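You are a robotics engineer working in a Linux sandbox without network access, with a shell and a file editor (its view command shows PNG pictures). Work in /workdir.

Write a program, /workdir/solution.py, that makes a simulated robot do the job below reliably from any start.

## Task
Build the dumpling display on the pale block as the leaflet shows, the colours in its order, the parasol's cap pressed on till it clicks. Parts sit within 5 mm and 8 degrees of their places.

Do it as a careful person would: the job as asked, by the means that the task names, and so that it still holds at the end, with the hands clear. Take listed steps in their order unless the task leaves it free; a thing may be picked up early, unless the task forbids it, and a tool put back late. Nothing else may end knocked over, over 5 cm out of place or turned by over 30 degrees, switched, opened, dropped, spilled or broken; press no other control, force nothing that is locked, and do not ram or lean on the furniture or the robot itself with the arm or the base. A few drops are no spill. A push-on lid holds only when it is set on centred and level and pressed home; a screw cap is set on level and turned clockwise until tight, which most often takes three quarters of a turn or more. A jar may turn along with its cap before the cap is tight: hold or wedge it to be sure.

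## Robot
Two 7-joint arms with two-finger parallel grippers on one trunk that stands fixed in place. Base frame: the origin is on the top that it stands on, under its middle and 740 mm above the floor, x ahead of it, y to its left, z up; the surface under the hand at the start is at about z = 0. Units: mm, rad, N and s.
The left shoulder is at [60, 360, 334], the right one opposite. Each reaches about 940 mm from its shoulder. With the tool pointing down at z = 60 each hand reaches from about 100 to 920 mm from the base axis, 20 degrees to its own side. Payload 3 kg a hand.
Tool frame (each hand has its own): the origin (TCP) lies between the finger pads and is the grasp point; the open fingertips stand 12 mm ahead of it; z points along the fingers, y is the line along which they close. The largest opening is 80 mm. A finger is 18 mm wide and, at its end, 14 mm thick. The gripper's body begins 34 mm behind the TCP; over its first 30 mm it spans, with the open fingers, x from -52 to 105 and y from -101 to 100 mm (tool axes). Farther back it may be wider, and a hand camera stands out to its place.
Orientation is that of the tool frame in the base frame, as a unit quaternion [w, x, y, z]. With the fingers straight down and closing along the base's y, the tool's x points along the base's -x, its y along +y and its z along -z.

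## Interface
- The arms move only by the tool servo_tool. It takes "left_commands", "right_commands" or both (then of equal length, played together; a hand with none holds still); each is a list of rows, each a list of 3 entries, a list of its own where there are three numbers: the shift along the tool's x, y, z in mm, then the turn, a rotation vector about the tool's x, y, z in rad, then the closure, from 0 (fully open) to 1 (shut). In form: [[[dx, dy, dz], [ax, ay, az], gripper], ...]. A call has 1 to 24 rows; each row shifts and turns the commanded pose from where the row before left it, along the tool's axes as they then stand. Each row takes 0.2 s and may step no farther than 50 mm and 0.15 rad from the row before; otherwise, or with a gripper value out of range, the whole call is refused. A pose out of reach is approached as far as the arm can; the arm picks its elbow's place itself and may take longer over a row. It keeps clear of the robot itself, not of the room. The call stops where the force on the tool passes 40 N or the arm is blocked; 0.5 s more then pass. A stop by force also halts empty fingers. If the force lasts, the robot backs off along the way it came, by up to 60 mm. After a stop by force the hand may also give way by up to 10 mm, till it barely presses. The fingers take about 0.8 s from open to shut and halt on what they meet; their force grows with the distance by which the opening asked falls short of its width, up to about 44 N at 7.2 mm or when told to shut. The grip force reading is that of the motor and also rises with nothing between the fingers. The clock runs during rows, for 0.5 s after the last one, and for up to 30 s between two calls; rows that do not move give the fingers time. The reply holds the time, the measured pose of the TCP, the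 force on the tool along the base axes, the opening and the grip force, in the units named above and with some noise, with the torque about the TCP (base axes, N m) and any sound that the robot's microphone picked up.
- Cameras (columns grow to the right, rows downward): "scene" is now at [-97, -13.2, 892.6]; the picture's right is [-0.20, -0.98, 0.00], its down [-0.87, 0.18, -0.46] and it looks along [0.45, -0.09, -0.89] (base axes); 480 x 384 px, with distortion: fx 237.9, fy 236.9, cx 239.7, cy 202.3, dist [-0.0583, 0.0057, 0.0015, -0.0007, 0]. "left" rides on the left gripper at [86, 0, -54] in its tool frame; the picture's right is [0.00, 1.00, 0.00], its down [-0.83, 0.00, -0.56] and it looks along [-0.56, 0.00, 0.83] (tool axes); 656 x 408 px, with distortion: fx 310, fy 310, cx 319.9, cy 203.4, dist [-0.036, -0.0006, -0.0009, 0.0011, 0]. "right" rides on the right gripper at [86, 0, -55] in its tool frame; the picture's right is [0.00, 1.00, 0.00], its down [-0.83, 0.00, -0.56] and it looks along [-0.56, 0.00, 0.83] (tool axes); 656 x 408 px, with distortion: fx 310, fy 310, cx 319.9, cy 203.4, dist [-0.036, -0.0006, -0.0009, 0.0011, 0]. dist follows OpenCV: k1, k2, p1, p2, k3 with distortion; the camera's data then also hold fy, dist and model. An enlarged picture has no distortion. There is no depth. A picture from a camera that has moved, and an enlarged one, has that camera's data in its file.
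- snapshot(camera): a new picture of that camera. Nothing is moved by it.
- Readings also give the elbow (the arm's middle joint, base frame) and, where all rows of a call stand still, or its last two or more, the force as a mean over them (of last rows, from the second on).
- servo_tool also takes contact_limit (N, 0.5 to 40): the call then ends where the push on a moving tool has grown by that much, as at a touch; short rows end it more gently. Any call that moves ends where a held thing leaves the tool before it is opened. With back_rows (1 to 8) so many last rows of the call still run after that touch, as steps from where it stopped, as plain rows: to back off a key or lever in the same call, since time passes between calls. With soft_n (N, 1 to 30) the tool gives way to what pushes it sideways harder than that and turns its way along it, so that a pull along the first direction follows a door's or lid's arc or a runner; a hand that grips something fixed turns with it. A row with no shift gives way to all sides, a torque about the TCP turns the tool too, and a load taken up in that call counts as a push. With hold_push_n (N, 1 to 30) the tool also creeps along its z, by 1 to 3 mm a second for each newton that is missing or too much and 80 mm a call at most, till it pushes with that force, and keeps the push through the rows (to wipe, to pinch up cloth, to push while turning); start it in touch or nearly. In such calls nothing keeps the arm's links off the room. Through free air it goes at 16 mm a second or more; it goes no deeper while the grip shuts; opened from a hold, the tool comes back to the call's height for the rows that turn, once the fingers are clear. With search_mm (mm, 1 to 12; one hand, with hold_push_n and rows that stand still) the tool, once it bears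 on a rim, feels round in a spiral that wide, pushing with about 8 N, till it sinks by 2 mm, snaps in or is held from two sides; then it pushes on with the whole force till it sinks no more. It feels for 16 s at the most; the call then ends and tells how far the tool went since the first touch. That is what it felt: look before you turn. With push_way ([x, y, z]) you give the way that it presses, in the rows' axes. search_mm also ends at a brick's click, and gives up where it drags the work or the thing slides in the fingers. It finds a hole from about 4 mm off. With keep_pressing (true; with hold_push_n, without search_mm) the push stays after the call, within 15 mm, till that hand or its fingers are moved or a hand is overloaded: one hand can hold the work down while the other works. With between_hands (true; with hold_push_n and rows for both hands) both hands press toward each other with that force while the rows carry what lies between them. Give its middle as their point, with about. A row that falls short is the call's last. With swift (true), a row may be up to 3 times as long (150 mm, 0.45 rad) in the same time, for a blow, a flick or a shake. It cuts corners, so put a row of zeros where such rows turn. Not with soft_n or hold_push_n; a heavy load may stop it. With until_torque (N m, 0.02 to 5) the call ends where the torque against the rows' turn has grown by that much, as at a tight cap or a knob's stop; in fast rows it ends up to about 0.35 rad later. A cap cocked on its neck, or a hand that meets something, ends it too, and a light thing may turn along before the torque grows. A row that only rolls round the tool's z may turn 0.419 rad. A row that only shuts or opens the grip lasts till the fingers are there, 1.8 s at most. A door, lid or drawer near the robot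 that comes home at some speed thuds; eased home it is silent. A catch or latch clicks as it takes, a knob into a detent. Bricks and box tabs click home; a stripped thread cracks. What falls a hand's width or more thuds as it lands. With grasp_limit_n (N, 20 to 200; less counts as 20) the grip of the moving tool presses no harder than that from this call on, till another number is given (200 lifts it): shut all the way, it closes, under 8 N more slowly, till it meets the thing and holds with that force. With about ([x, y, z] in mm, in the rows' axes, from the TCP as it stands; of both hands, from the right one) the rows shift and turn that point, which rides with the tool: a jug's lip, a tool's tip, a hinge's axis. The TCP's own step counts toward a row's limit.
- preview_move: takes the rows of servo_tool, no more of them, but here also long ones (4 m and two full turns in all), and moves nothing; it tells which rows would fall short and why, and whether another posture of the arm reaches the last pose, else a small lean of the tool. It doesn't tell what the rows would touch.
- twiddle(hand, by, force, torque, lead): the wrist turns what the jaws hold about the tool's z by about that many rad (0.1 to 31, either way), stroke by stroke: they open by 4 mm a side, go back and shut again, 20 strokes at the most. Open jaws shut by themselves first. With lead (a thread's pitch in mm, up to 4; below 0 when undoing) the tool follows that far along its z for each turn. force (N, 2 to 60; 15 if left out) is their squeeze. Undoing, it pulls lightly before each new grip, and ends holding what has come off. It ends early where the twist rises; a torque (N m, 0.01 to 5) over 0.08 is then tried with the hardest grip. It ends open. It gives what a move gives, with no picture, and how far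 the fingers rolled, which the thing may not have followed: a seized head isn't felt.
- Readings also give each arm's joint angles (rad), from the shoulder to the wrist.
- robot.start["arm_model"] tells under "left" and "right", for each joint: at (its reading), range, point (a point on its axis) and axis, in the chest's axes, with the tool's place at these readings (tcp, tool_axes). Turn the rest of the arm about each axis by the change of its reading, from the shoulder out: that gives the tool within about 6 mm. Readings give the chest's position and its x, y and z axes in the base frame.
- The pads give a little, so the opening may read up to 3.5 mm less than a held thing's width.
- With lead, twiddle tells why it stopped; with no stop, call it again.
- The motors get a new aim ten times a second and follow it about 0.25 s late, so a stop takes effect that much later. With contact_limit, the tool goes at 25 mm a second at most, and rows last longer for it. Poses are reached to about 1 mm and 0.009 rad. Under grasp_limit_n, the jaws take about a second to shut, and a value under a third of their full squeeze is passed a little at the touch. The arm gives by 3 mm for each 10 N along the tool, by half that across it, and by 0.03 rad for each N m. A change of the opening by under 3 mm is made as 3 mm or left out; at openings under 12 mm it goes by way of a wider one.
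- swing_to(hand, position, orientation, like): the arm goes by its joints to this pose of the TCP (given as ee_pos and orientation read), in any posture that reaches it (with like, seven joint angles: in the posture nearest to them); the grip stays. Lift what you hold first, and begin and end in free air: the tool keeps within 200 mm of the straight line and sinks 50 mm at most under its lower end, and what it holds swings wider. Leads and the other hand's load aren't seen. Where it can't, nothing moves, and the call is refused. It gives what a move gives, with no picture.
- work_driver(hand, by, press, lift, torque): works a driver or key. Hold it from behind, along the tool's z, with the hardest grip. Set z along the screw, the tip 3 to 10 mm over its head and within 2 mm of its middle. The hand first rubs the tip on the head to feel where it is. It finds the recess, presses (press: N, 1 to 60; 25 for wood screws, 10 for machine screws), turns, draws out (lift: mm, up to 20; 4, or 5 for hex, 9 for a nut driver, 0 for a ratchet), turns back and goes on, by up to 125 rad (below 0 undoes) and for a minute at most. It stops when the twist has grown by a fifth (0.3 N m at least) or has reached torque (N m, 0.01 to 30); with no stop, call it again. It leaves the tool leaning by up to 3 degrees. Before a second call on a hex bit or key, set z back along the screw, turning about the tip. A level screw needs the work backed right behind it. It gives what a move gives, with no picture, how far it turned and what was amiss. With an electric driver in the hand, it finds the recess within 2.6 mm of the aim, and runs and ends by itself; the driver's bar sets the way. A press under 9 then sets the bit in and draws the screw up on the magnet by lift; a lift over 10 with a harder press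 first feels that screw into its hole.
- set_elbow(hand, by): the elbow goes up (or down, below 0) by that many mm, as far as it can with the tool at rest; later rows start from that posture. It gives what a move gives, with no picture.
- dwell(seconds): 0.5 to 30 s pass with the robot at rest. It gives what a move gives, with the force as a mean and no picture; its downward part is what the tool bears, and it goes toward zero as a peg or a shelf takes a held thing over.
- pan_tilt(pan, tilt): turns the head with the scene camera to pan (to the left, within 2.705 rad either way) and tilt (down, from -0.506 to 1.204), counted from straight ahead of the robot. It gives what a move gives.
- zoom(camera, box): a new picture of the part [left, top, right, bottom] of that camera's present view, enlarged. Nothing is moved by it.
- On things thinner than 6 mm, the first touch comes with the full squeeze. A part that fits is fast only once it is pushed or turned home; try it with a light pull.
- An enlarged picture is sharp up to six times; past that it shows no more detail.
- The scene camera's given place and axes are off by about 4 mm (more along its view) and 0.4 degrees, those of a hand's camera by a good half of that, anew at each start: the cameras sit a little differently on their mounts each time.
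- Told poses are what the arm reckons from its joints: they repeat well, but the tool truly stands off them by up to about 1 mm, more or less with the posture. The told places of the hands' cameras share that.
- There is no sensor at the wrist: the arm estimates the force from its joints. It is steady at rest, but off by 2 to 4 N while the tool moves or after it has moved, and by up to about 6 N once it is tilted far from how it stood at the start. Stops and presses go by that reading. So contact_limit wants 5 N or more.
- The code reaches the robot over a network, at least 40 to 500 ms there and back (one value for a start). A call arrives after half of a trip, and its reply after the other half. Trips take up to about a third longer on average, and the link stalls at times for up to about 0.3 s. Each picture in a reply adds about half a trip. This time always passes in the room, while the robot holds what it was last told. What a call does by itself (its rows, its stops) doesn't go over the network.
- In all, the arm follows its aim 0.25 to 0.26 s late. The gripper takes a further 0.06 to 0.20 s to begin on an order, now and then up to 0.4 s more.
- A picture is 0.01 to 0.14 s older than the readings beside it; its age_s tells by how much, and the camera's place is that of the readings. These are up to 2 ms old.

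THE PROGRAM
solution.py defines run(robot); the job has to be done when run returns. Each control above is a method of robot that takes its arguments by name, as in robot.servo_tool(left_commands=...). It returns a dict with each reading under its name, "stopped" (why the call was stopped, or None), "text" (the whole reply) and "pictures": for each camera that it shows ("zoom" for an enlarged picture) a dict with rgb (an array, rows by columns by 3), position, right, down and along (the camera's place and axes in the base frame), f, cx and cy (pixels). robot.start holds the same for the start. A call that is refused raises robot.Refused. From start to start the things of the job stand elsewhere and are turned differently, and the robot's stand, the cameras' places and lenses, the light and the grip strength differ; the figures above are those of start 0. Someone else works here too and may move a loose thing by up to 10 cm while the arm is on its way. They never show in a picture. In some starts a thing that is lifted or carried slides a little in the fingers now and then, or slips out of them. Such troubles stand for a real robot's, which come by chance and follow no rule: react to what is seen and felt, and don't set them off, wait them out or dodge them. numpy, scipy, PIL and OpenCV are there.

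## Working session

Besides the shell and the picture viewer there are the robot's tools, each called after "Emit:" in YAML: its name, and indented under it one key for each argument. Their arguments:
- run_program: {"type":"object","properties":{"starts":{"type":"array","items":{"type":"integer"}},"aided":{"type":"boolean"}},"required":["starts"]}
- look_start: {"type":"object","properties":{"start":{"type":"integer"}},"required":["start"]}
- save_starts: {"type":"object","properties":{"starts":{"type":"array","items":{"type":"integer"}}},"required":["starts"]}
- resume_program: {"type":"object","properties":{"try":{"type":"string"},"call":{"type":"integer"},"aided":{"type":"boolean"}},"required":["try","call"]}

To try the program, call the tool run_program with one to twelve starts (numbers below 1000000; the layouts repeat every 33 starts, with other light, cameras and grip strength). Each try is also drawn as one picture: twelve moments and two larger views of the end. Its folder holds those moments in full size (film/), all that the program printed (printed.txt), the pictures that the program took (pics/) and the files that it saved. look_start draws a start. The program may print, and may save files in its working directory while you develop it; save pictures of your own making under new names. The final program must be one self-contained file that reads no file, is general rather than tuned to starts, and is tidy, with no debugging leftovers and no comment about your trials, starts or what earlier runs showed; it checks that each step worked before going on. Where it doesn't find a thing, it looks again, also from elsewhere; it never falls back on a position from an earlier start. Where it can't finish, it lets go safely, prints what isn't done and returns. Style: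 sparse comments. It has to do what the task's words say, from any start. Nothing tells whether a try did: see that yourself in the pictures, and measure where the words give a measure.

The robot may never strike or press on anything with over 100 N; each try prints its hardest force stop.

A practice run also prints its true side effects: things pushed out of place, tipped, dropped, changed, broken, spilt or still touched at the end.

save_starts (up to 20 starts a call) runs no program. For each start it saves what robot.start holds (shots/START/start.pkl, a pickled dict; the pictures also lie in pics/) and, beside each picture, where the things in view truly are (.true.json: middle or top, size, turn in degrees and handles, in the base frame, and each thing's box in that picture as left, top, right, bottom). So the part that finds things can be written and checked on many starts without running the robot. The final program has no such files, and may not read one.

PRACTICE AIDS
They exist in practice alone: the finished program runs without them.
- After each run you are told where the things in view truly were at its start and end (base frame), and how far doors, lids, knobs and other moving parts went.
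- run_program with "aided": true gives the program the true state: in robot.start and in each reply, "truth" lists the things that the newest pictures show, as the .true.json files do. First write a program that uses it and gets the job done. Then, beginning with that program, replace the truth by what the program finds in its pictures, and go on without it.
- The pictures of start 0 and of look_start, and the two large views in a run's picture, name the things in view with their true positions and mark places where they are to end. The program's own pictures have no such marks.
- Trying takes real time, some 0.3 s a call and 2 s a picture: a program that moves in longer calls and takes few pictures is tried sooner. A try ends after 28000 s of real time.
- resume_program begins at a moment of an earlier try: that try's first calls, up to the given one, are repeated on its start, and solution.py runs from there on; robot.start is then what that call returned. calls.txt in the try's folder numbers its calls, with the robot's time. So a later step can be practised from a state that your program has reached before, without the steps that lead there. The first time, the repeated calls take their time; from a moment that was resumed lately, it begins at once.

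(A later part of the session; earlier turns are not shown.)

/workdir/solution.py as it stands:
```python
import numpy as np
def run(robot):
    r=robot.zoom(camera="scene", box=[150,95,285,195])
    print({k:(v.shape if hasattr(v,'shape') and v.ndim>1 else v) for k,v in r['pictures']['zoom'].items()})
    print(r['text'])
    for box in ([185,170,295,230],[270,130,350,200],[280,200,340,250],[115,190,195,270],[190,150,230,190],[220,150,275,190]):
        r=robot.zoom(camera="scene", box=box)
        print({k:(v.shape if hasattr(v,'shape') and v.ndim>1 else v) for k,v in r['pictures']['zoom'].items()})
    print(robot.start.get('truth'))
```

View /tmp/m12.png

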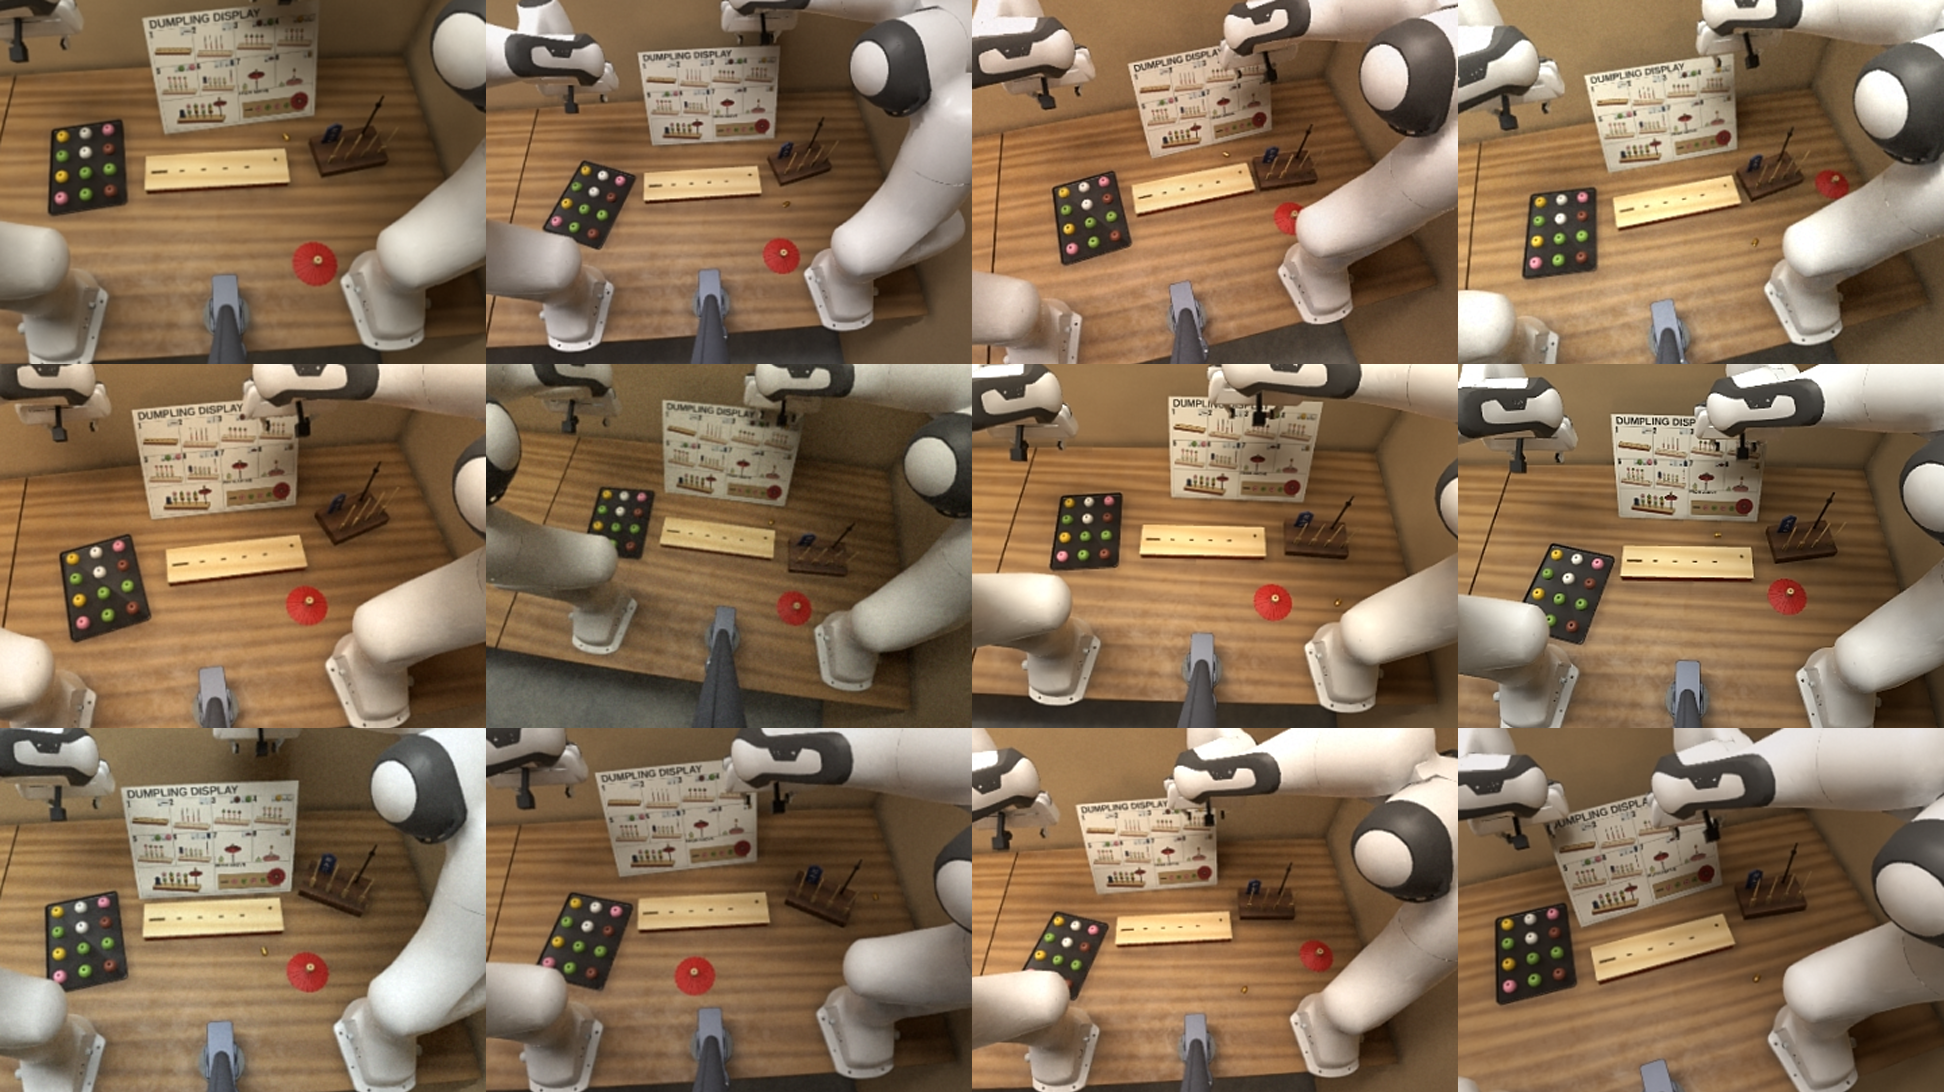

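View /tmp/m24.png

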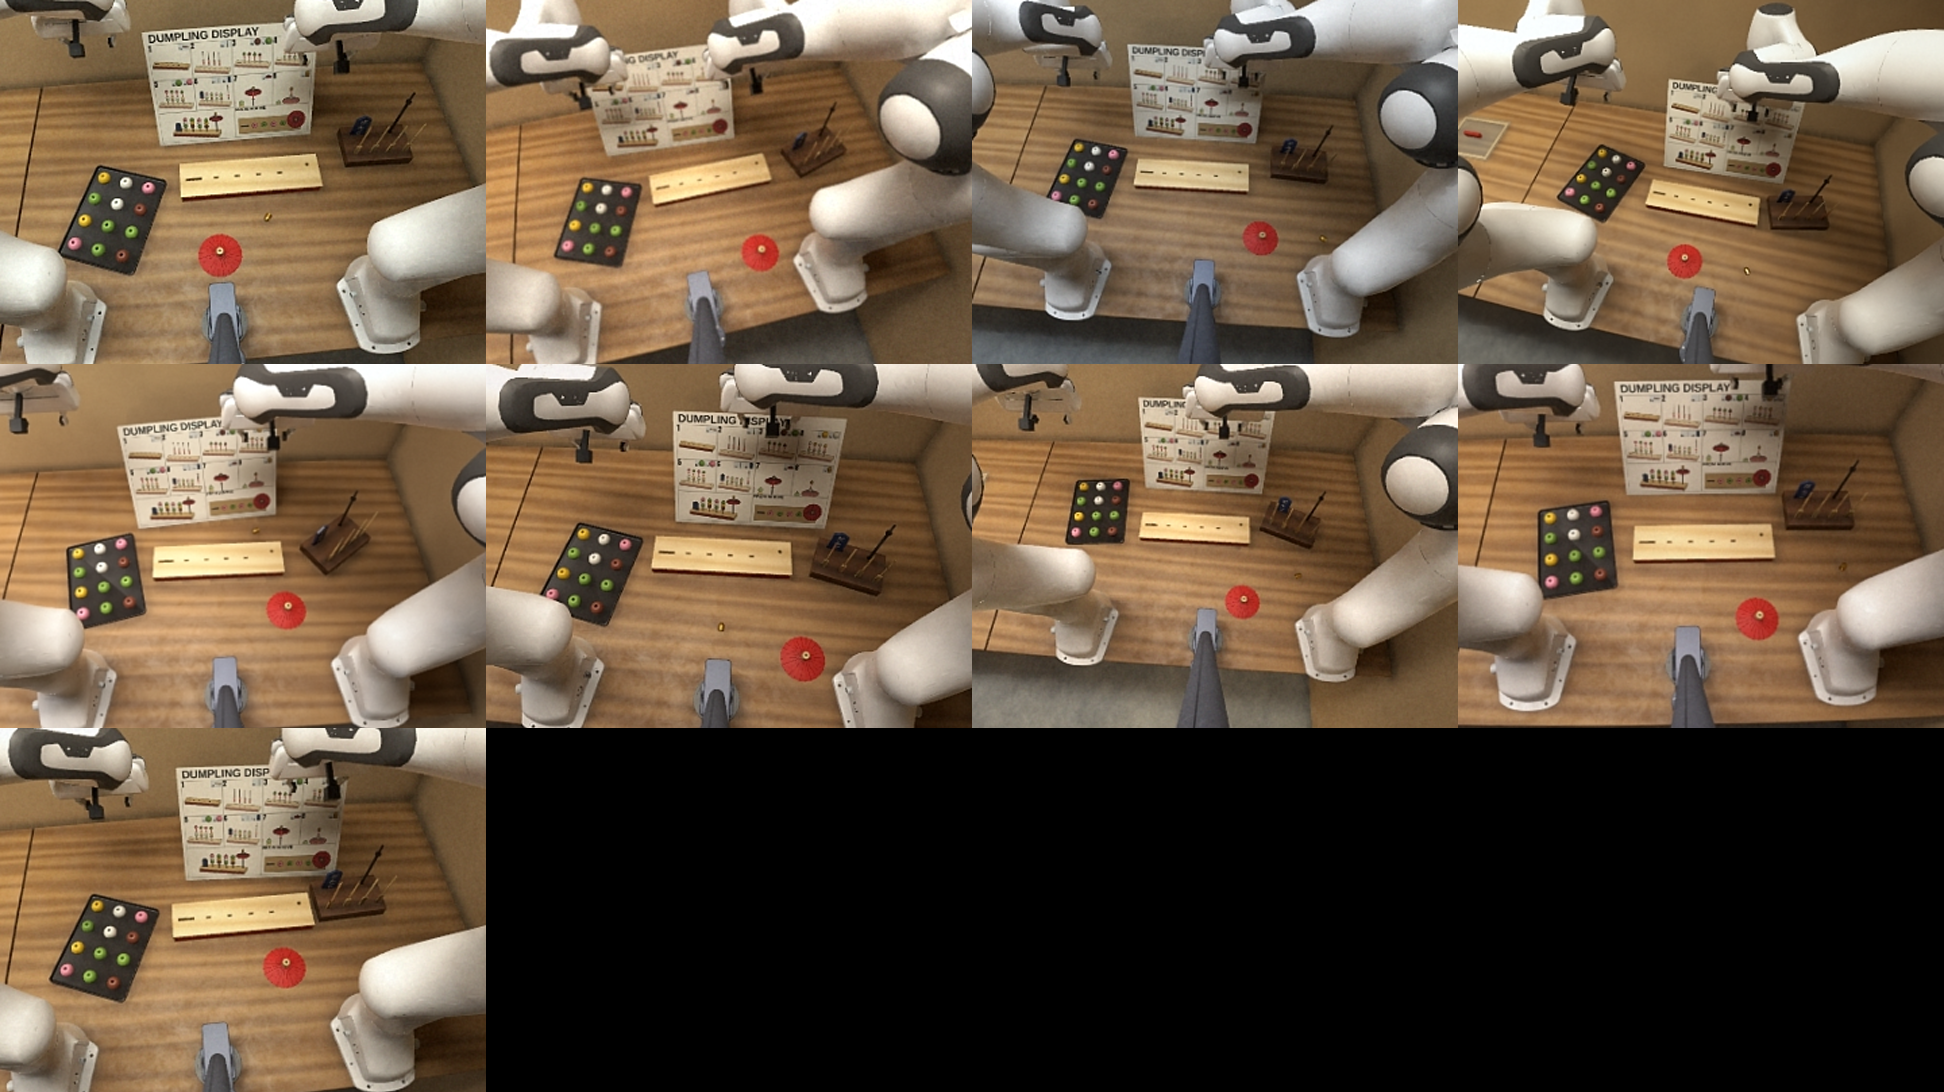

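Emit:
run_program:
  starts: [3]
  aided: true

```text
start 3: the program ran to its end; ended at 1 s after 7 calls; force stops 0; side effects: none; picture: runs/004_start3/film.png
truly, at the start (base frame, mm): bamboo stick middle [372.0, -378.0, 85.0], turned -81.0 degrees; bamboo stick middle [379.0, -422.0, 85.0], turned -81.0 degrees; bamboo stick middle [386.0, -467.0, 85.0], turned -81.0 degrees; bamboo stick middle [393.0, -511.0, 85.0], turned -81.0 degrees; green dumpling middle [281.0, 209.0, 18.0], turned -102.0 degrees; white dumpling middle [415.0, 245.0, 18.0], turned -102.0 degrees; pink dumpling middle [245.0, 343.0, 18.0], turned -102.0 degrees; brown dumpling middle [341.0, 197.0, 18.0], turned -102.0 degrees; yellow dumpling middle [305.0, 331.0, 18.0], turned -102.0 degrees; green dumpling middle [366.0, 318.0, 18.0], turned -102.0 degrees; green dumpling middle [232.0, 282.0, 18.0], turned -102.0 degrees; white dumpling middle [354.0, 257.0, 18.0], turned -102.0 degrees; pink dumpling middle [402.0, 184.0, 18.0], turned -102.0 degrees; brown dumpling middle [220.0, 221.0, 18.0], turned -102.0 degrees; yellow dumpling middle [427.0, 306.0, 18.0], turned -102.0 degrees; green dumpling middle [293.0, 270.0, 18.0], turned -102.0 degrees
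truly, at the end (base frame, mm): bamboo stick middle [372.0, -378.0, 85.0], turned -81.0 degrees; bamboo stick middle [379.0, -422.0, 85.0], turned -81.0 degrees; bamboo stick middle [386.0, -467.0, 85.0], turned -81.0 degrees; bamboo stick middle [393.0, -511.0, 85.0], turned -81.0 degrees; green dumpling middle [281.0, 209.0, 18.0], turned -102.0 degrees; white dumpling middle [415.0, 245.0, 18.0], turned -102.0 degrees; pink dumpling middle [245.0, 343.0, 18.0], turned -102.0 degrees; brown dumpling middle [341.0, 197.0, 18.0], turned -102.0 degrees; yellow dumpling middle [305.0, 331.0, 18.0], turned -102.0 degrees; green dumpling middle [366.0, 318.0, 18.0], turned -102.0 degrees; green dumpling middle [232.0, 282.0, 18.0], turned -102.0 degrees; white dumpling middle [354.0, 257.0, 18.0], turned -102.0 degrees; pink dumpling middle [402.0, 184.0, 18.0], turned -102.0 degrees; brown dumpling middle [220.0, 221.0, 18.0], turned -102.0 degrees; yellow dumpling middle [427.0, 306.0, 18.0], turned -102.0 degrees; green dumpling middle [293.0, 270.0, 18.0], turned -102.0 degrees
: array([-94.5,  -9.9, 894.5]), 'right': array([-0.1494, -0.9888,  0.    ]), 'down': array([-0.8638,  0.1305, -0.4867]), 'along': array([ 0.4812, -0.0727, -0.8736]), 'f': 2134.6, 'cx': 171.4, 'cy': 474.8, 'age_s': 0.081, 'rgb': (384, 480, 3)}
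[{'name': 'bamboo stick', 'centre': [372.0, -378.0, 85.0], 'size': [11.0, 4.0, 150.0], 'yaw': -81.0, 'tilt': 2, 'foot_top_z': [10.0, 160.0]}, {'name': 'bamboo stick', 'centre': [379.0, -422.0, 85.0], 'size': [11.0, 4.0, 150.0], 'yaw': -81.0, 'tilt': 2, 'foot_top_z': [10.0, 160.0]}, {'name': 'bamboo stick', 'centre': [386.0, -467.0, 85.0], 'size': [11.0, 4.0, 150.0], 'yaw': -81.0, 'tilt': 2, 'foot_top_z': [10.0, 160.0]}, {'name': 'bamboo stick', 'centre': [393.0, -511.0, 85.0], 'size': [11.0, 4.0, 150.0], 'yaw': -81.0, 'tilt': 2, 'foot_top_z': [10.0, 160.0]}, {'name': 'green dumpling', 'centre': [281.0, 209.0, 18.0], 'size': [32.0, 32.0, 27.0], 'yaw': -102.0, 'tilt': 0, 'foot_top_z': [4.0, 31.0]}, {'name': 'white dumpling', 'centre': [415.0, 245.0, 18.0], 'size': [32.0, 32.0, 27.0], 'yaw': -102.0, 'tilt': 0, 'foot_top_z': [4.0, 31.0]}, {'name': 'pink dumpling', 'centre': [245.0, 343.0, 18.0], 'size': [32.0, 32.0, 27.0], 'yaw': -102.0, 'tilt': 0, 'foot_top_z': [4.0, 31.0]}, {'name': 'brown dumpling', 'centre': [341.0, 197.0, 18.0], 'size': [32.0, 32.0, 27.0], 'yaw': -102.0, 'tilt': 0, 'foot_top_z': [4.0, 31.0]}, {'name': 'yellow dumpling', 'centre': [305.0, 331.0, 18.0], 'size': [32.0, 32.0, 27.0], 'yaw': -102.0, 'tilt': 0, 'foot_top_z': [4.0, 31.0]}, {'name': 'green dumpling', 'centre': [366.0, 318.0, 18.0], 'size': [32.0, 32.0, 27.0], 'yaw': -102.0, 'tilt': 0, 'foot_top_z': [4.0, 31.0]}, {'name': 'green dumpling', 'centre': [232.0, 282.0, 18.0], 'size': [32.0, 32.0, 27.0], 'yaw': -102.0, 'tilt': 0, 'foot_top_z': [4.0, 31.0]}, {'name': 'white dumpling', 'centre': [354.0, 257.0, 18.0], 'size': [32.0, 32.0, 27.0], 'yaw': -102.0, 'tilt': 0, 'foot_top_z': [4.0, 31.0]}, {'name': 'pink dumpling', 'centre': [402.0, 184.0, 18.0], 'size': [32.0, 32.0, 27.0], 'yaw': -102.0, 'tilt':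 0, 'foot_top_z': [4.0, 31.0]}, {'name': 'brown dumpling', 'centre': [220.0, 221.0, 18.0], 'size': [32.0, 32.0, 27.0], 'yaw': -102.0, 'tilt': 0, 'foot_top_z': [4.0, 31.0]}, {'name': 'yellow dumpling', 'centre': [427.0, 306.0, 18.0], 'size': [32.0, 32.0, 27.0], 'yaw': -102.0, 'tilt': 0, 'foot_top_z': [4.0, 31.0]}, {'name': 'green dumpling', 'centre': [293.0, 270.0, 18.0], 'size': [32.0, 32.0, 27.0], 'yaw': -102.0, 'tilt': 0, 'foot_top_z': [4.0, 31.0]}]
```

```bash
cd /workdir; ls -R runs/004_start3; cut -c1-400 runs/004_start3/printed.txt | head -40; cat runs/004_start3/calls.txt; python3 -c "
import cv2, numpy as np,glob
fs=sorted(glob.glob('runs/004_start3/pics/*zoom*.png'))
ims=[cv2.imread(f) for f in fs]
print([i.shape for i in ims])
ims=[cv2.copyMakeBorder(i,0,500-i.shape[0],0,500-i.shape[1],0) for i in ims]
while len(ims)<8: ims.append(ims[0]*0)
cv2.imwrite('/tmp/a.png',np.vstack([np.hstack(ims[:4]),np.hstack(ims[4:8])]))
"
```

```text
runs/004_start3:
calls.txt
film
film.png
pics
printed.txt
solution.py

runs/004_start3/film:
00_0s.png
01_0s.png
02_0s.png
03_0s.png
04_0s.png
05_0s.png
06_1s.png
07_1s.png
08_1s.png
09_1s.png
10_1s.png
11_1s.png

runs/004_start3/pics:
000_left.json
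000_left.png
000_right.json
000_right.png
000_scene.json
000_scene.png
001_zoom.json
001_zoom.png
002_zoom.json
002_zoom.png
003_zoom.json
003_zoom.png
004_zoom.json
004_zoom.png
005_zoom.json
005_zoom.png
006_zoom.json
006_zoom.png
007_zoom.json
007_zoom.png
{'position': array([-94.5,  -9.9, 894.5]), 'right': array([-0.1494, -0.9888,  0.    ]), 'down': array([-0.8638,  0.1305, -0.4867]), 'along': array([ 0.4812, -0.0727, -0.8736]), 'f': 857.4, 'cx': 319.3, 'cy': 396.8, 'age_s': 0.085, 'rgb': (384, 480, 3)}
3.49 times; it has an f, cx and cy of its own
{'position': array([-94.5,  -9.9, 894.5]), 'right': array([-0.1494, -0.9888,  0.    ]), 'down': array([-0.8638,  0.1305, -0.4867]), 'along': array([ 0.4812, -0.0727, -0.8736]), 'f': 1066.4, 'cx': 238.5, 'cy': 202.2, 'age_s': 0.098, 'rgb': (384, 480, 3)}
{'position': array([-94.5,  -9.9, 894.5]), 'right': array([-0.1494, -0.9888,  0.    ]), 'down': array([-0.8638,  0.1305, -0.4867]), 'along': array([ 0.4812, -0.0727, -0.8736]), 'f': 1312.9, 'cx': -141.8, 'cy': 396.1, 'age_s': 0.101, 'rgb': (384, 480, 3)}
{'position': array([-94.5,  -9.9, 894.5]), 'right': array([-0.1494, -0.9888,  0.    ]), 'down': array([-0.8638,  0.1305, -0.4867]), 'along': array([ 0.4812, -0.0727, -0.8736]), 'f': 1857.7, 'cx': -296.7, 'cy': 17.8, 'age_s': 0.104, 'rgb': (384, 480, 3)}
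{'position': array([-94.5,  -9.9, 894.5]), 'right': array([-0.1494, -0.9888,  0.    ]), 'down': array([-0.8638,  0.1305, -0.4867]), 'along': array([ 0.4812, -0.0727, -0.8736]), 'f': 1154.3, 'cx': 643.3, 'cy': 59.2, 'age_s': 0.108, 'rgb': (384, 480, 3)}
{'position': array([-94.5,  -9.9, 894.5]), 'right': array([-0.1494, -0.9888,  0.    ]), 'down': array([-0.8638,  0.1305, -0.4867]), 'along': array([ 0.4812, -0.0727, -0.8736]), 'f': 2327.5, 'cx': 522.3, 'cy': 500.8, 'age_s': 0.111, 'rgb': (384, 480, 3)}
{'position': array([-94.5,  -9.9, 894.5]), 'right': array([-0.1494, -0.9888,  0.    ]), 'down': array([-0.8638,  0.1305, -0.4867]), 'along': array([ 0.4812, -0.0727, -0.8736]), 'f': 2134.6, 'cx': 171.4, 'cy': 474.8, 'age_s': 0.081, 'rgb': (384, 480, 3)}
[{'name': 'bamboo stick', 'centre': [372.0, -378.0, 85.0], 'size': [11.0, 4.0, 150.0], 'yaw': -81.0, 'tilt': 2, 'foot_top_z': [10.0, 160.0]}, {'name': 'bamboo stick', 'centre': [379.0, -422.0, 85.0], 'size': [11.0, 4.0, 150.0], 'yaw': -81.0, 'tilt': 2, 'foot_top_z': [10.0, 160.0]}, {'name': 'bamboo stick', 'centre': [386.0, -467.0, 85.0], 'size': [11.0, 4.0, 150.0], 'yaw': -81.0, 'tilt': 2, 'foot_
1 0.1 s zoom
2 0.1 s zoom
3 0.2 s zoom
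4 0.3 s zoom
5 0.4 s zoom
6 0.4 s zoom
7 0.5 s zoom
[(384, 480, 3), (384, 480, 3), (384, 480, 3), (384, 480, 3), (384, 480, 3), (384, 480, 3), (384, 480, 3)]
```

View /tmp/a.png

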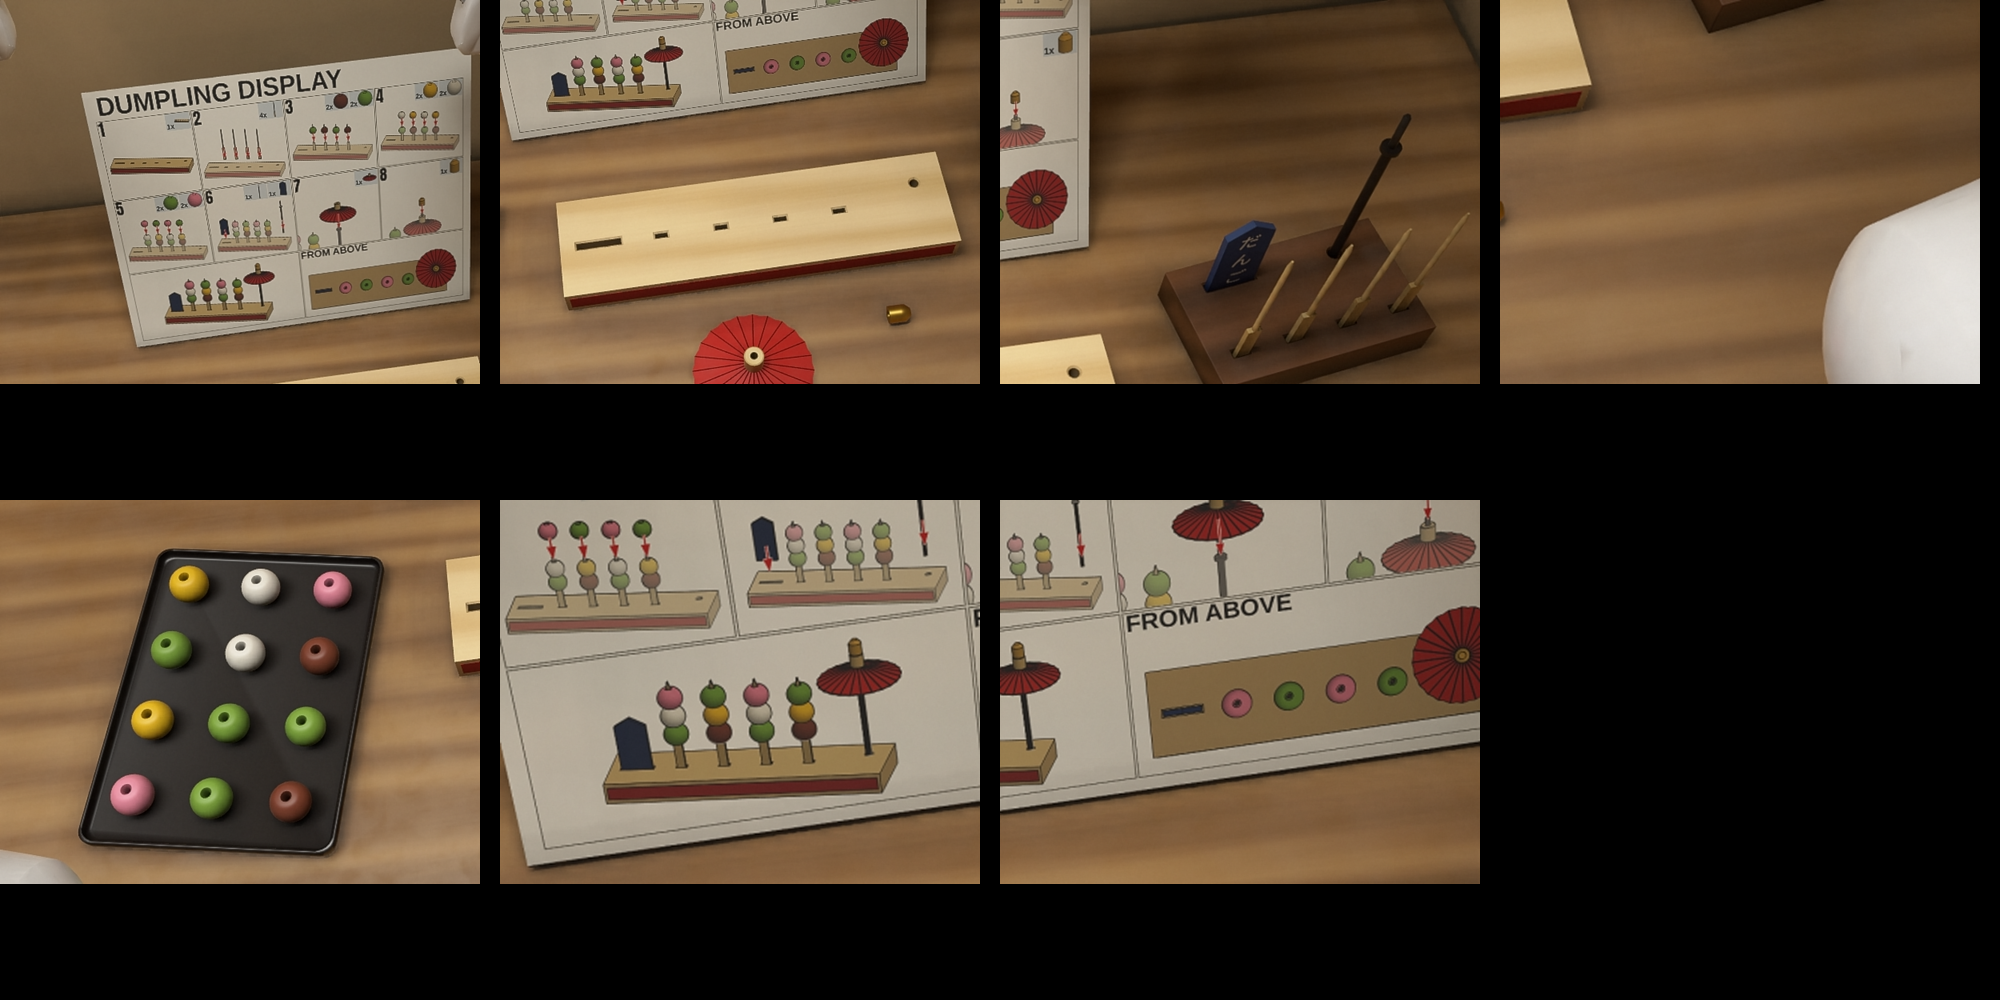

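```bash
cd /workdir; mkdir -p dev; cat > dev/base0.py <<'E'
import numpy as np, cv2, time, pickle
from scipy.spatial.transform import Rotation as Rot
def quatR(q): return Rot.from_quat([q[1],q[2],q[3],q[0]]).as_matrix()
DOWN=np.diag([-1.,1,-1])
def ori(yaw=0,pitch=0,roll=0):
    return Rot.from_euler('z',yaw,degrees=True).as_matrix()@DOWN@Rot.from_euler('y',pitch,degrees=True).as_matrix()@Rot.from_euler('x',roll,degrees=True).as_matrix()
class Arm:
    def __init__(s,robot,side):
        s.robot=robot;s.side=side;s.g=0;s.read(robot.start)
    def read(s,r):
        s.r=r
        s.p=np.array(r[s.side+'_ee_pos']);s.R=quatR(r[s.side+'_orientation'])
    def go(s,p,R=None,g=None,step=45,tail=0,**kw):
        p=np.array(p,float)
        R=s.R if R is None else R
        if g is not None: s.g=g
        w=Rot.from_matrix(s.R.T@R).as_rotvec()
        n=max(1,int(np.ceil(max(np.linalg.norm(p-s.p)/step,np.linalg.norm(w)/.14))))
        rows=[];Rc=s.R.copy()
        for i in range(n):
            rows.append([(Rc.T@(p-s.p)/n).tolist(),(w/n).tolist(),s.g]);Rc=Rc@Rot.from_rotvec(w/n).as_matrix()
        rows+=[[[0,0,0],[0,0,0],s.g]]*tail
        for i in range(0,len(rows),24):
            t=time.time()
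            r=s.robot.servo_tool(**{s.side+'_commands':rows[i:i+24]},**kw)
        s.read(r)
        print(s.side,'t',r['t'],'real %.1f'%(time.time()-t),'err',np.round(s.p-p,1),np.round(Rot.from_matrix(s.R.T@R).as_rotvec(),4),r['stopped'],list(r.get('pictures',{})),'w',r[s.side+'_gripper_width'],'F',r[s.side+'_contact_force'])
        return r
E
cat dev/base0.py > solution.py; cat >> solution.py <<'E'
def run(robot):
    L=Arm(robot,'left');R=Arm(robot,'right')
    r=R.go([420,-130,300],ori(0)); print(r['text']); print([k for k in r])
    r=R.go([420,-130,200],ori(0)); 
    t=time.time(); r=robot.snapshot(camera='right'); print(time.time()-t, r['text'],[k for k in r])
    r=R.go([400,-130,100],ori(0)); robot.snapshot(camera='right')
    r=R.go([400,-130,100],ori(0)); 
    r=R.go([400,-130,100],ori(0)); 
    for b in ([100,100,260,200],[250,100,410,200],[400,100,560,200]):
        t=time.time(); r=robot.zoom(camera='right',box=b); print(time.time()-t, r['text'],[k for k in r])
    r=R.go([350,-130,280],ori(0));
    r=R.go([420,-440,280],ori(0)); robot.snapshot(camera='right')
    robot.snapshot(camera='scene')
    r=L.go([350,260,200],ori(0)); robot.snapshot(camera='left')
    r=L.go([330,260,80],ori(0)); robot.snapshot(camera='left')
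E
```

```text
(no output)
```

Emit:
run_program:
  starts: [3]

```text
start 3: the program ran to its end; ended at 15 s after 18 calls; force stops 0; side effects: none; picture: runs/005_start3/film.png
truly, at the start (base frame, mm): bamboo stick middle [372.0, -378.0, 85.0], turned -81.0 degrees; bamboo stick middle [379.0, -422.0, 85.0], turned -81.0 degrees; bamboo stick middle [386.0, -467.0, 85.0], turned -81.0 degrees; bamboo stick middle [393.0, -511.0, 85.0], turned -81.0 degrees; green dumpling middle [281.0, 209.0, 18.0], turned -102.0 degrees; white dumpling middle [415.0, 245.0, 18.0], turned -102.0 degrees; pink dumpling middle [245.0, 343.0, 18.0], turned -102.0 degrees; brown dumpling middle [341.0, 197.0, 18.0], turned -102.0 degrees; yellow dumpling middle [305.0, 331.0, 18.0], turned -102.0 degrees; green dumpling middle [366.0, 318.0, 18.0], turned -102.0 degrees; green dumpling middle [232.0, 282.0, 18.0], turned -102.0 degrees; white dumpling middle [354.0, 257.0, 18.0], turned -102.0 degrees; pink dumpling middle [402.0, 184.0, 18.0], turned -102.0 degrees; brown dumpling middle [220.0, 221.0, 18.0], turned -102.0 degrees; yellow dumpling middle [427.0, 306.0, 18.0], turned -102.0 degrees; green dumpling middle [293.0, 270.0, 18.0], turned -102.0 degrees
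truly, at the end (base frame, mm): bamboo stick middle [372.0, -378.0, 85.0], turned -81.0 degrees; bamboo stick middle [379.0, -422.0, 85.0], turned -81.0 degrees; bamboo stick middle [386.0, -467.0, 85.0], turned -81.0 degrees; bamboo stick middle [393.0, -511.0, 85.0], turned -81.0 degrees; green dumpling middle [281.0, 209.0, 18.0], turned -102.0 degrees; white dumpling middle [415.0, 245.0, 18.0], turned -102.0 degrees; pink dumpling middle [245.0, 343.0, 18.0], turned -102.0 degrees; brown dumpling middle [341.0, 197.0, 18.0], turned -102.0 degrees; yellow dumpling middle [305.0, 331.0, 18.0], turned -102.0 degrees; green dumpling middle [366.0, 318.0, 18.0], turned -102.0 degrees; green dumpling middle [232.0, 282.0, 18.0], turned -102.0 degrees; white dumpling middle [354.0, 257.0, 18.0], turned -102.0 degrees; pink dumpling middle [402.0, 184.0, 18.0], turned -102.0 degrees; brown dumpling middle [220.0, 221.0, 18.0], turned -102.0 degrees; yellow dumpling middle [427.0, 306.0, 18.0], turned -102.0 degrees; green dumpling middle [293.0, 270.0, 18.0], turned -102.0 degrees
.3]
left_orientation: [0.0, 0.0, 1.0, 0.0]
left_contact_force: [-0.4, -0.1, 0.6]
left_wrist_torque: [0.03, -0.09, -0.03]
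left_gripper_width: 79.9
left_grip_force: 0.1
left_joint angles: [0.117, -0.026, 0.07, 2.08, 0.002, 1.087, 0.187]
left_elbow: [132.9, 346.1, 651.9]
right_ee_pos: [419.8, -130.1, 299.6]
right_orientation: [0.002, 0.001, 1.0, -0.002]
right_contact_force: [1.3, -1.2, 0.0]
right_wrist_torque: [0.15, 0.19, -0.03]
right_gripper_width: 79.9
right_grip_force: 0.0
right_joint angles: [0.264, -0.34, 0.298, 2.508, 0.115, 0.962, 0.48]
right_elbow: [24.1, -345.0, 658.0]
right joints allow a turn about the tool's z of: [2.094, -4.363]
chest position: [-0.0, -0.0, 334.2]
chest axes: [[1.0, 0.0, 0.0], [0.0, 1.0, 0.0], [0.0, 0.0, 1.0]]
head pan, tilt: [-0.15, 1.063]
['stopped', 'text', 't', 'left_ee_pos', 'left_orientation', 'left_contact_force', 'left_wrist_torque', 'left_gripper_width', 'left_grip_force', 'left_joint angles', 'left_elbow', 'right_ee_pos', 'right_orientation', 'right_contact_force', 'right_wrist_torque', 'right_gripper_width', 'right_grip_force', 'right_joint angles', 'right_elbow', "right joints allow a turn about the tool's z of", 'chest position', 'chest axes', 'head pan, tilt', 'pictures']
right t 2.9 real 1.1 err [0.3 0.7 0.1] [ 0.008 -0.004  0.002] None [] w 79.9 F [2.4, 0.6, -0.3]
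1.357548713684082 taken ['stopped', 'text', 'taken', 'pictures']
right t 4.1 real 1.0 err [-0.4 -0.9 -0.1] [-0.002 -0.002  0.   ] None [] w 79.9 F [2.0, 0.2, -0.8]
right t 5.0 real 0.6 err [ 0.4  0.2 -0.1] [ 0.    -0.002  0.   ] None [] w 79.9 F [2.4, -0.2, -0.7]
right t 5.7 real 0.7 err [ 0.3  0.3 -0.1] [-0.002  0.008  0.   ] None [] w 79.9 F [2.1, -0.1, -0.3]
1.3269484043121338 3.96 times; it has an f, cx and cy of its own ['stopped', 'text', '3.96 times; it has an f, cx and cy of its own', 'pictures']
0.8899364471435547 4.08 times; it has an f, cx and cy of its own ['stopped', 'text', '4.08 times; it has an f, cx and cy of its own', 'pictures']
0.8056056499481201 3.96 times; it has an f, cx and cy of its own ['stopped', 'text', '3.96 times; it has an f, cx and cy of its own', 'pictures']
right t 7.5 real 1.9 err [ 0.4 -0.1  0.3] [0.002 0.004 0.   ] None [] w 79.9 F [1.1, 0.6, -1.3]
right t 9.6 real 1.7 err [-0.6 -0.3  0.4] [ 0.002 -0.004  0.004] None [] w 79.9 F [1.6, -0.9, -0.5]
left t 12.5 real 1.8 err [ 0.3  0.  -0.3] [0. 0. 0.] None [] w 79.9 F [0.5, 0.2, -0.1]
left t 15.0 real 1.9 err [-0.1  0.   0.4] [0. 0. 0.] None [] w 79.9 F [1.3, 0.3, 0.3]
```

```bash
cd /workdir; cat > dev/mont.py <<'E'
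import cv2, numpy as np, sys
def mont(fs,out='/tmp/a.png',cols=3,scale=1,label=True):
    ims=[]
    for f in fs:
        i=cv2.imread(f) if isinstance(f,str) else f
        if scale!=1: i=cv2.resize(i,None,fx=scale,fy=scale,interpolation=cv2.INTER_AREA if scale<1 else cv2.INTER_CUBIC)
        i=np.ascontiguousarray(i)
        if label and isinstance(f,str): cv2.putText(i,f.split('/')[-1][:-4],(3,14),0,.5,(255,255,0),1)
        ims.append(i)
    h=max(i.shape[0] for i in ims);w=max(i.shape[1] for i in ims)
    ims=[cv2.copyMakeBorder(i,0,h-i.shape[0],0,w-i.shape[1],0) for i in ims]
    cols=min(cols,len(ims))
    while len(ims)%cols: ims.append(ims[0]*0)
    cv2.imwrite(out,np.vstack([np.hstack(ims[k:k+cols]) for k in range(0,len(ims),cols)]))
if __name__=='__main__':
    mont(sys.argv[3:],cols=int(sys.argv[1]),scale=float(sys.argv[2]))
E
grep -v "^[a-z_]*_[a-z_ ]*:" runs/005_start3/printed.txt | head -8; ls runs/005_start3/pics/*.png; python3 dev/mont.py 3 1 $(ls runs/005_start3/pics/*.png | grep -v 000_)
```

```text
right t 1.8 real 1.6 err [-0.2 -0.1 -0.4] [-0.004  0.004 -0.002] None [] w 79.9 F [1.3, -1.2, 0.0]
t: 1.8
right joints allow a turn about the tool's z of: [2.094, -4.363]
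chest position: [-0.0, -0.0, 334.2]
chest axes: [[1.0, 0.0, 0.0], [0.0, 1.0, 0.0], [0.0, 0.0, 1.0]]
head pan, tilt: [-0.15, 1.063]
['stopped', 'text', 't', 'left_ee_pos', 'left_orientation', 'left_contact_force', 'left_wrist_torque', 'left_gripper_width', 'left_grip_force', 'left_joint angles', 'left_elbow', 'right_ee_pos', 'right_orientation', 'right_contact_force', 'right_wrist_torque', 'right_gripper_width', 'right_grip_force', 'right_joint angles', 'right_elbow', "right joints allow a turn about the tool's z of", 'chest position', 'chest axes', 'head pan, tilt', 'pictures']
right t 2.9 real 1.1 err [0.3 0.7 0.1] [ 0.008 -0.004  0.002] None [] w 79.9 F [2.4, 0.6, -0.3]
runs/005_start3/pics/000_left.png
runs/005_start3/pics/000_right.png
runs/005_start3/pics/000_scene.png
runs/005_start3/pics/003_right.png
runs/005_start3/pics/005_right.png
runs/005_start3/pics/009_zoom.png
runs/005_start3/pics/010_zoom.png
runs/005_start3/pics/011_zoom.png
runs/005_start3/pics/014_right.png
runs/005_start3/pics/015_scene.png
runs/005_start3/pics/017_left.png
runs/005_start3/pics/020_left.png
```

View /tmp/a.png

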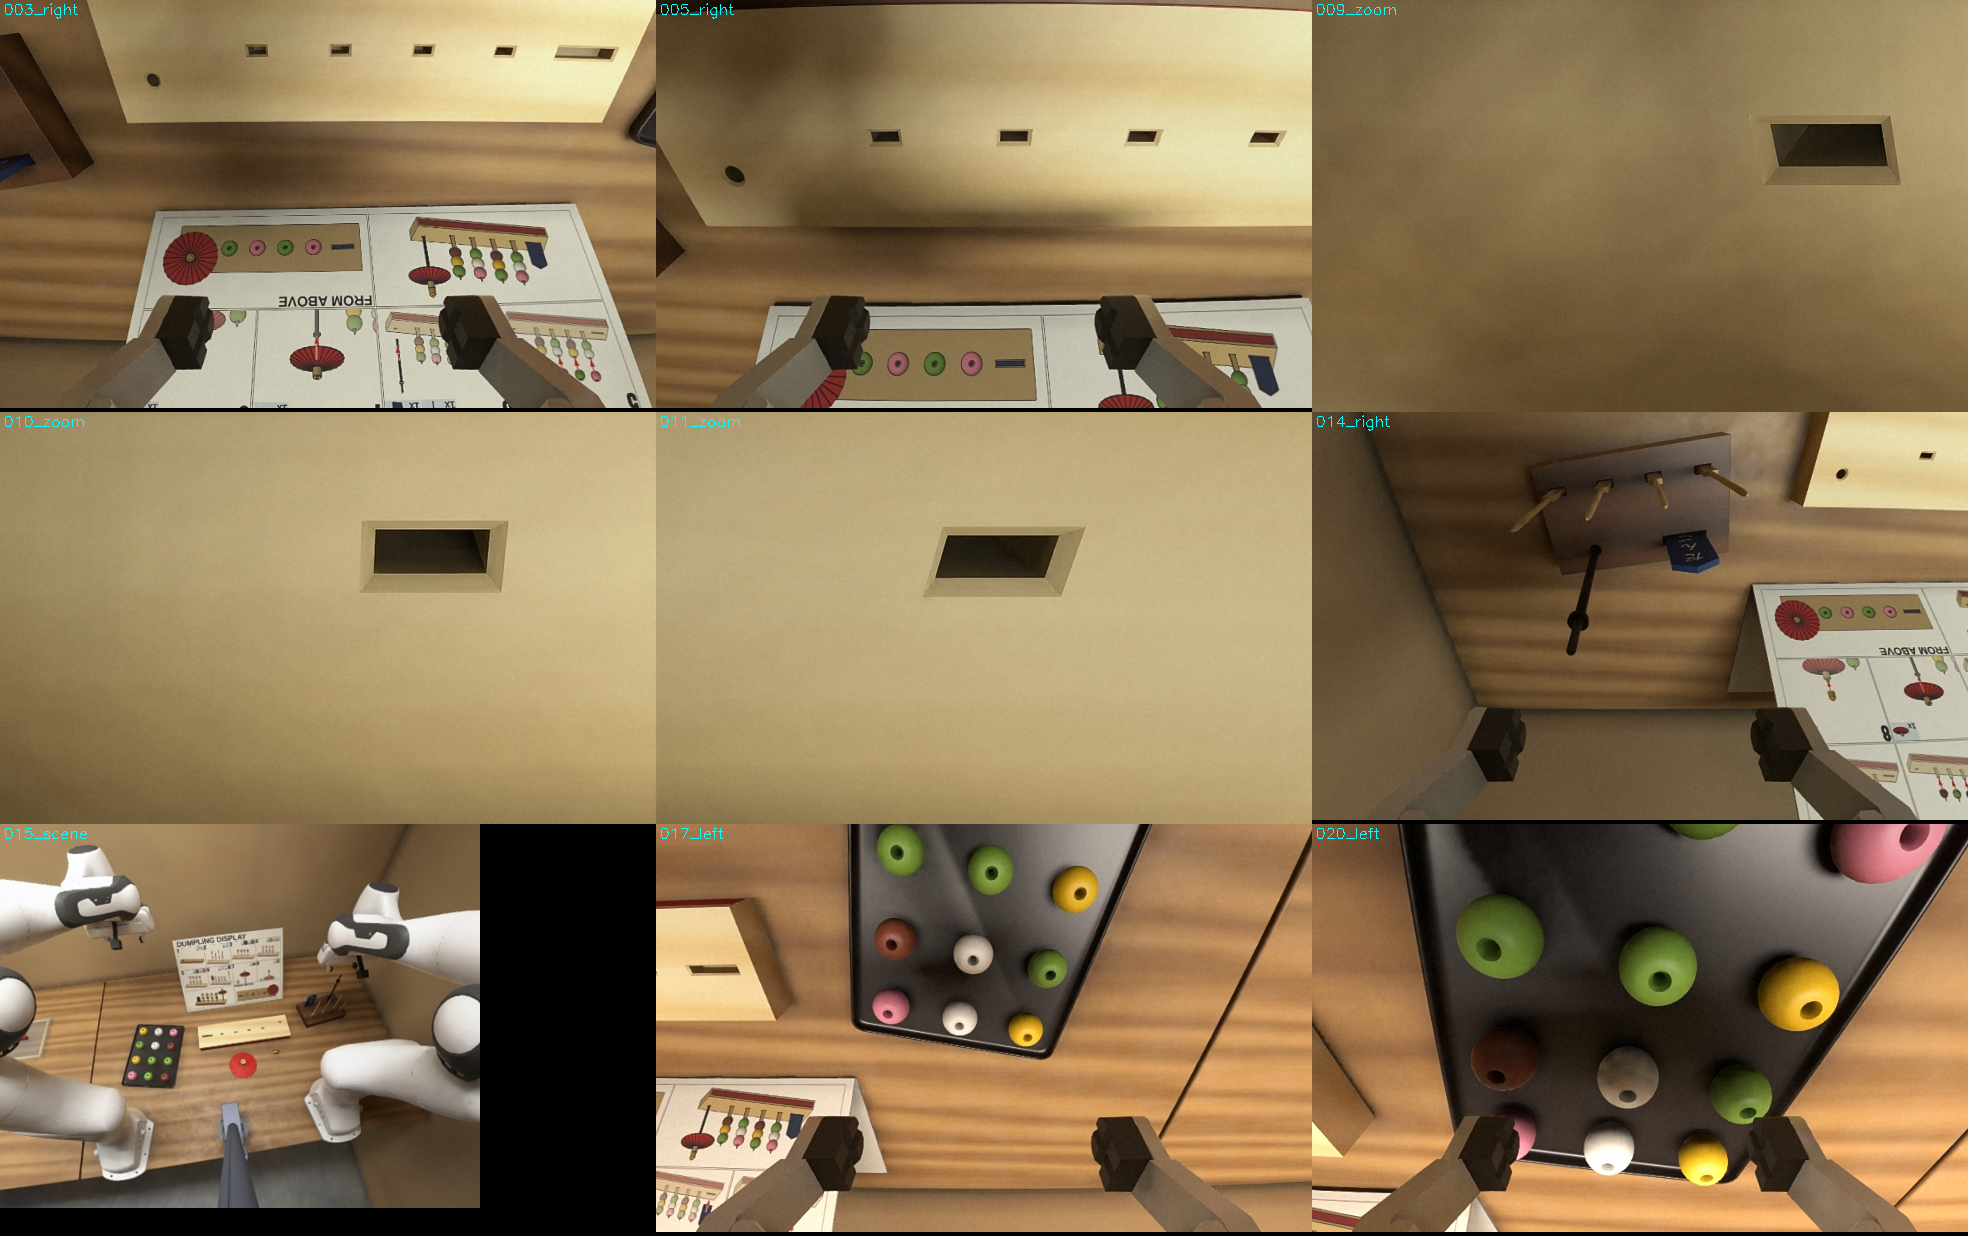

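```bash
cd /workdir; cat dev/base0.py > solution.py; cat >> solution.py <<'E'
def run(robot):
    L=Arm(robot,'left');R=Arm(robot,'right')
    R.go([400,-130,300],ori(0))
    R.go([380,-130,180],ori(0))
    def raw(rows,tag,**kw):
        r=robot.servo_tool(right_commands=rows,**kw); R.read(r)
        print(tag,r['t'],R.p,np.round(Rot.from_matrix(DOWN.T@R.R).as_rotvec(),4),r['right_contact_force'],r['right_joint angles'])
    Z=[[0,0,0],[0,0,0],0]
    for i in range(3): raw([Z],'zero')
    raw([Z]*8,'zero8')
    r=robot.dwell(seconds=2); print(r['right_ee_pos'],r['right_orientation'])
    for i in range(6): raw([[[.3,0,0],[0,0,0],0]],'x.3')
    for i in range(6): raw([[[0,.3,0],[0,0,0],0]],'y.3')
    for i in range(6): raw([[[0,0,0],[0,0.003,0],0]],'ry')
    for i in range(6): raw([[[0,0,0],[0.003,0,0],0]],'rx')
    for i in range(6): raw([[[0,0,5],[0,0,0],0]],'z5')
    for i in range(3): raw([[[0,0,-2],[0,0,0],0]]*5,'z-10')
    for i in range(3): raw([[[0,0,2],[0,0,0],0]]*5+[Z]*3,'z10+tail')
    for i in range(3): raw([[[0,0,-30],[0,0,0],0]],'z-30')
    for i in range(3): raw([[[0,0,20],[0,0,0],0]],'z20',contact_limit=6)
    for i in range(3): raw([[[0,30,0],[0,0,0],0]],'y30')
    for i in range(3): raw([[[0,-30,0],[0,0,0],0]],'y-30')
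E
```

```text
(no output)
```

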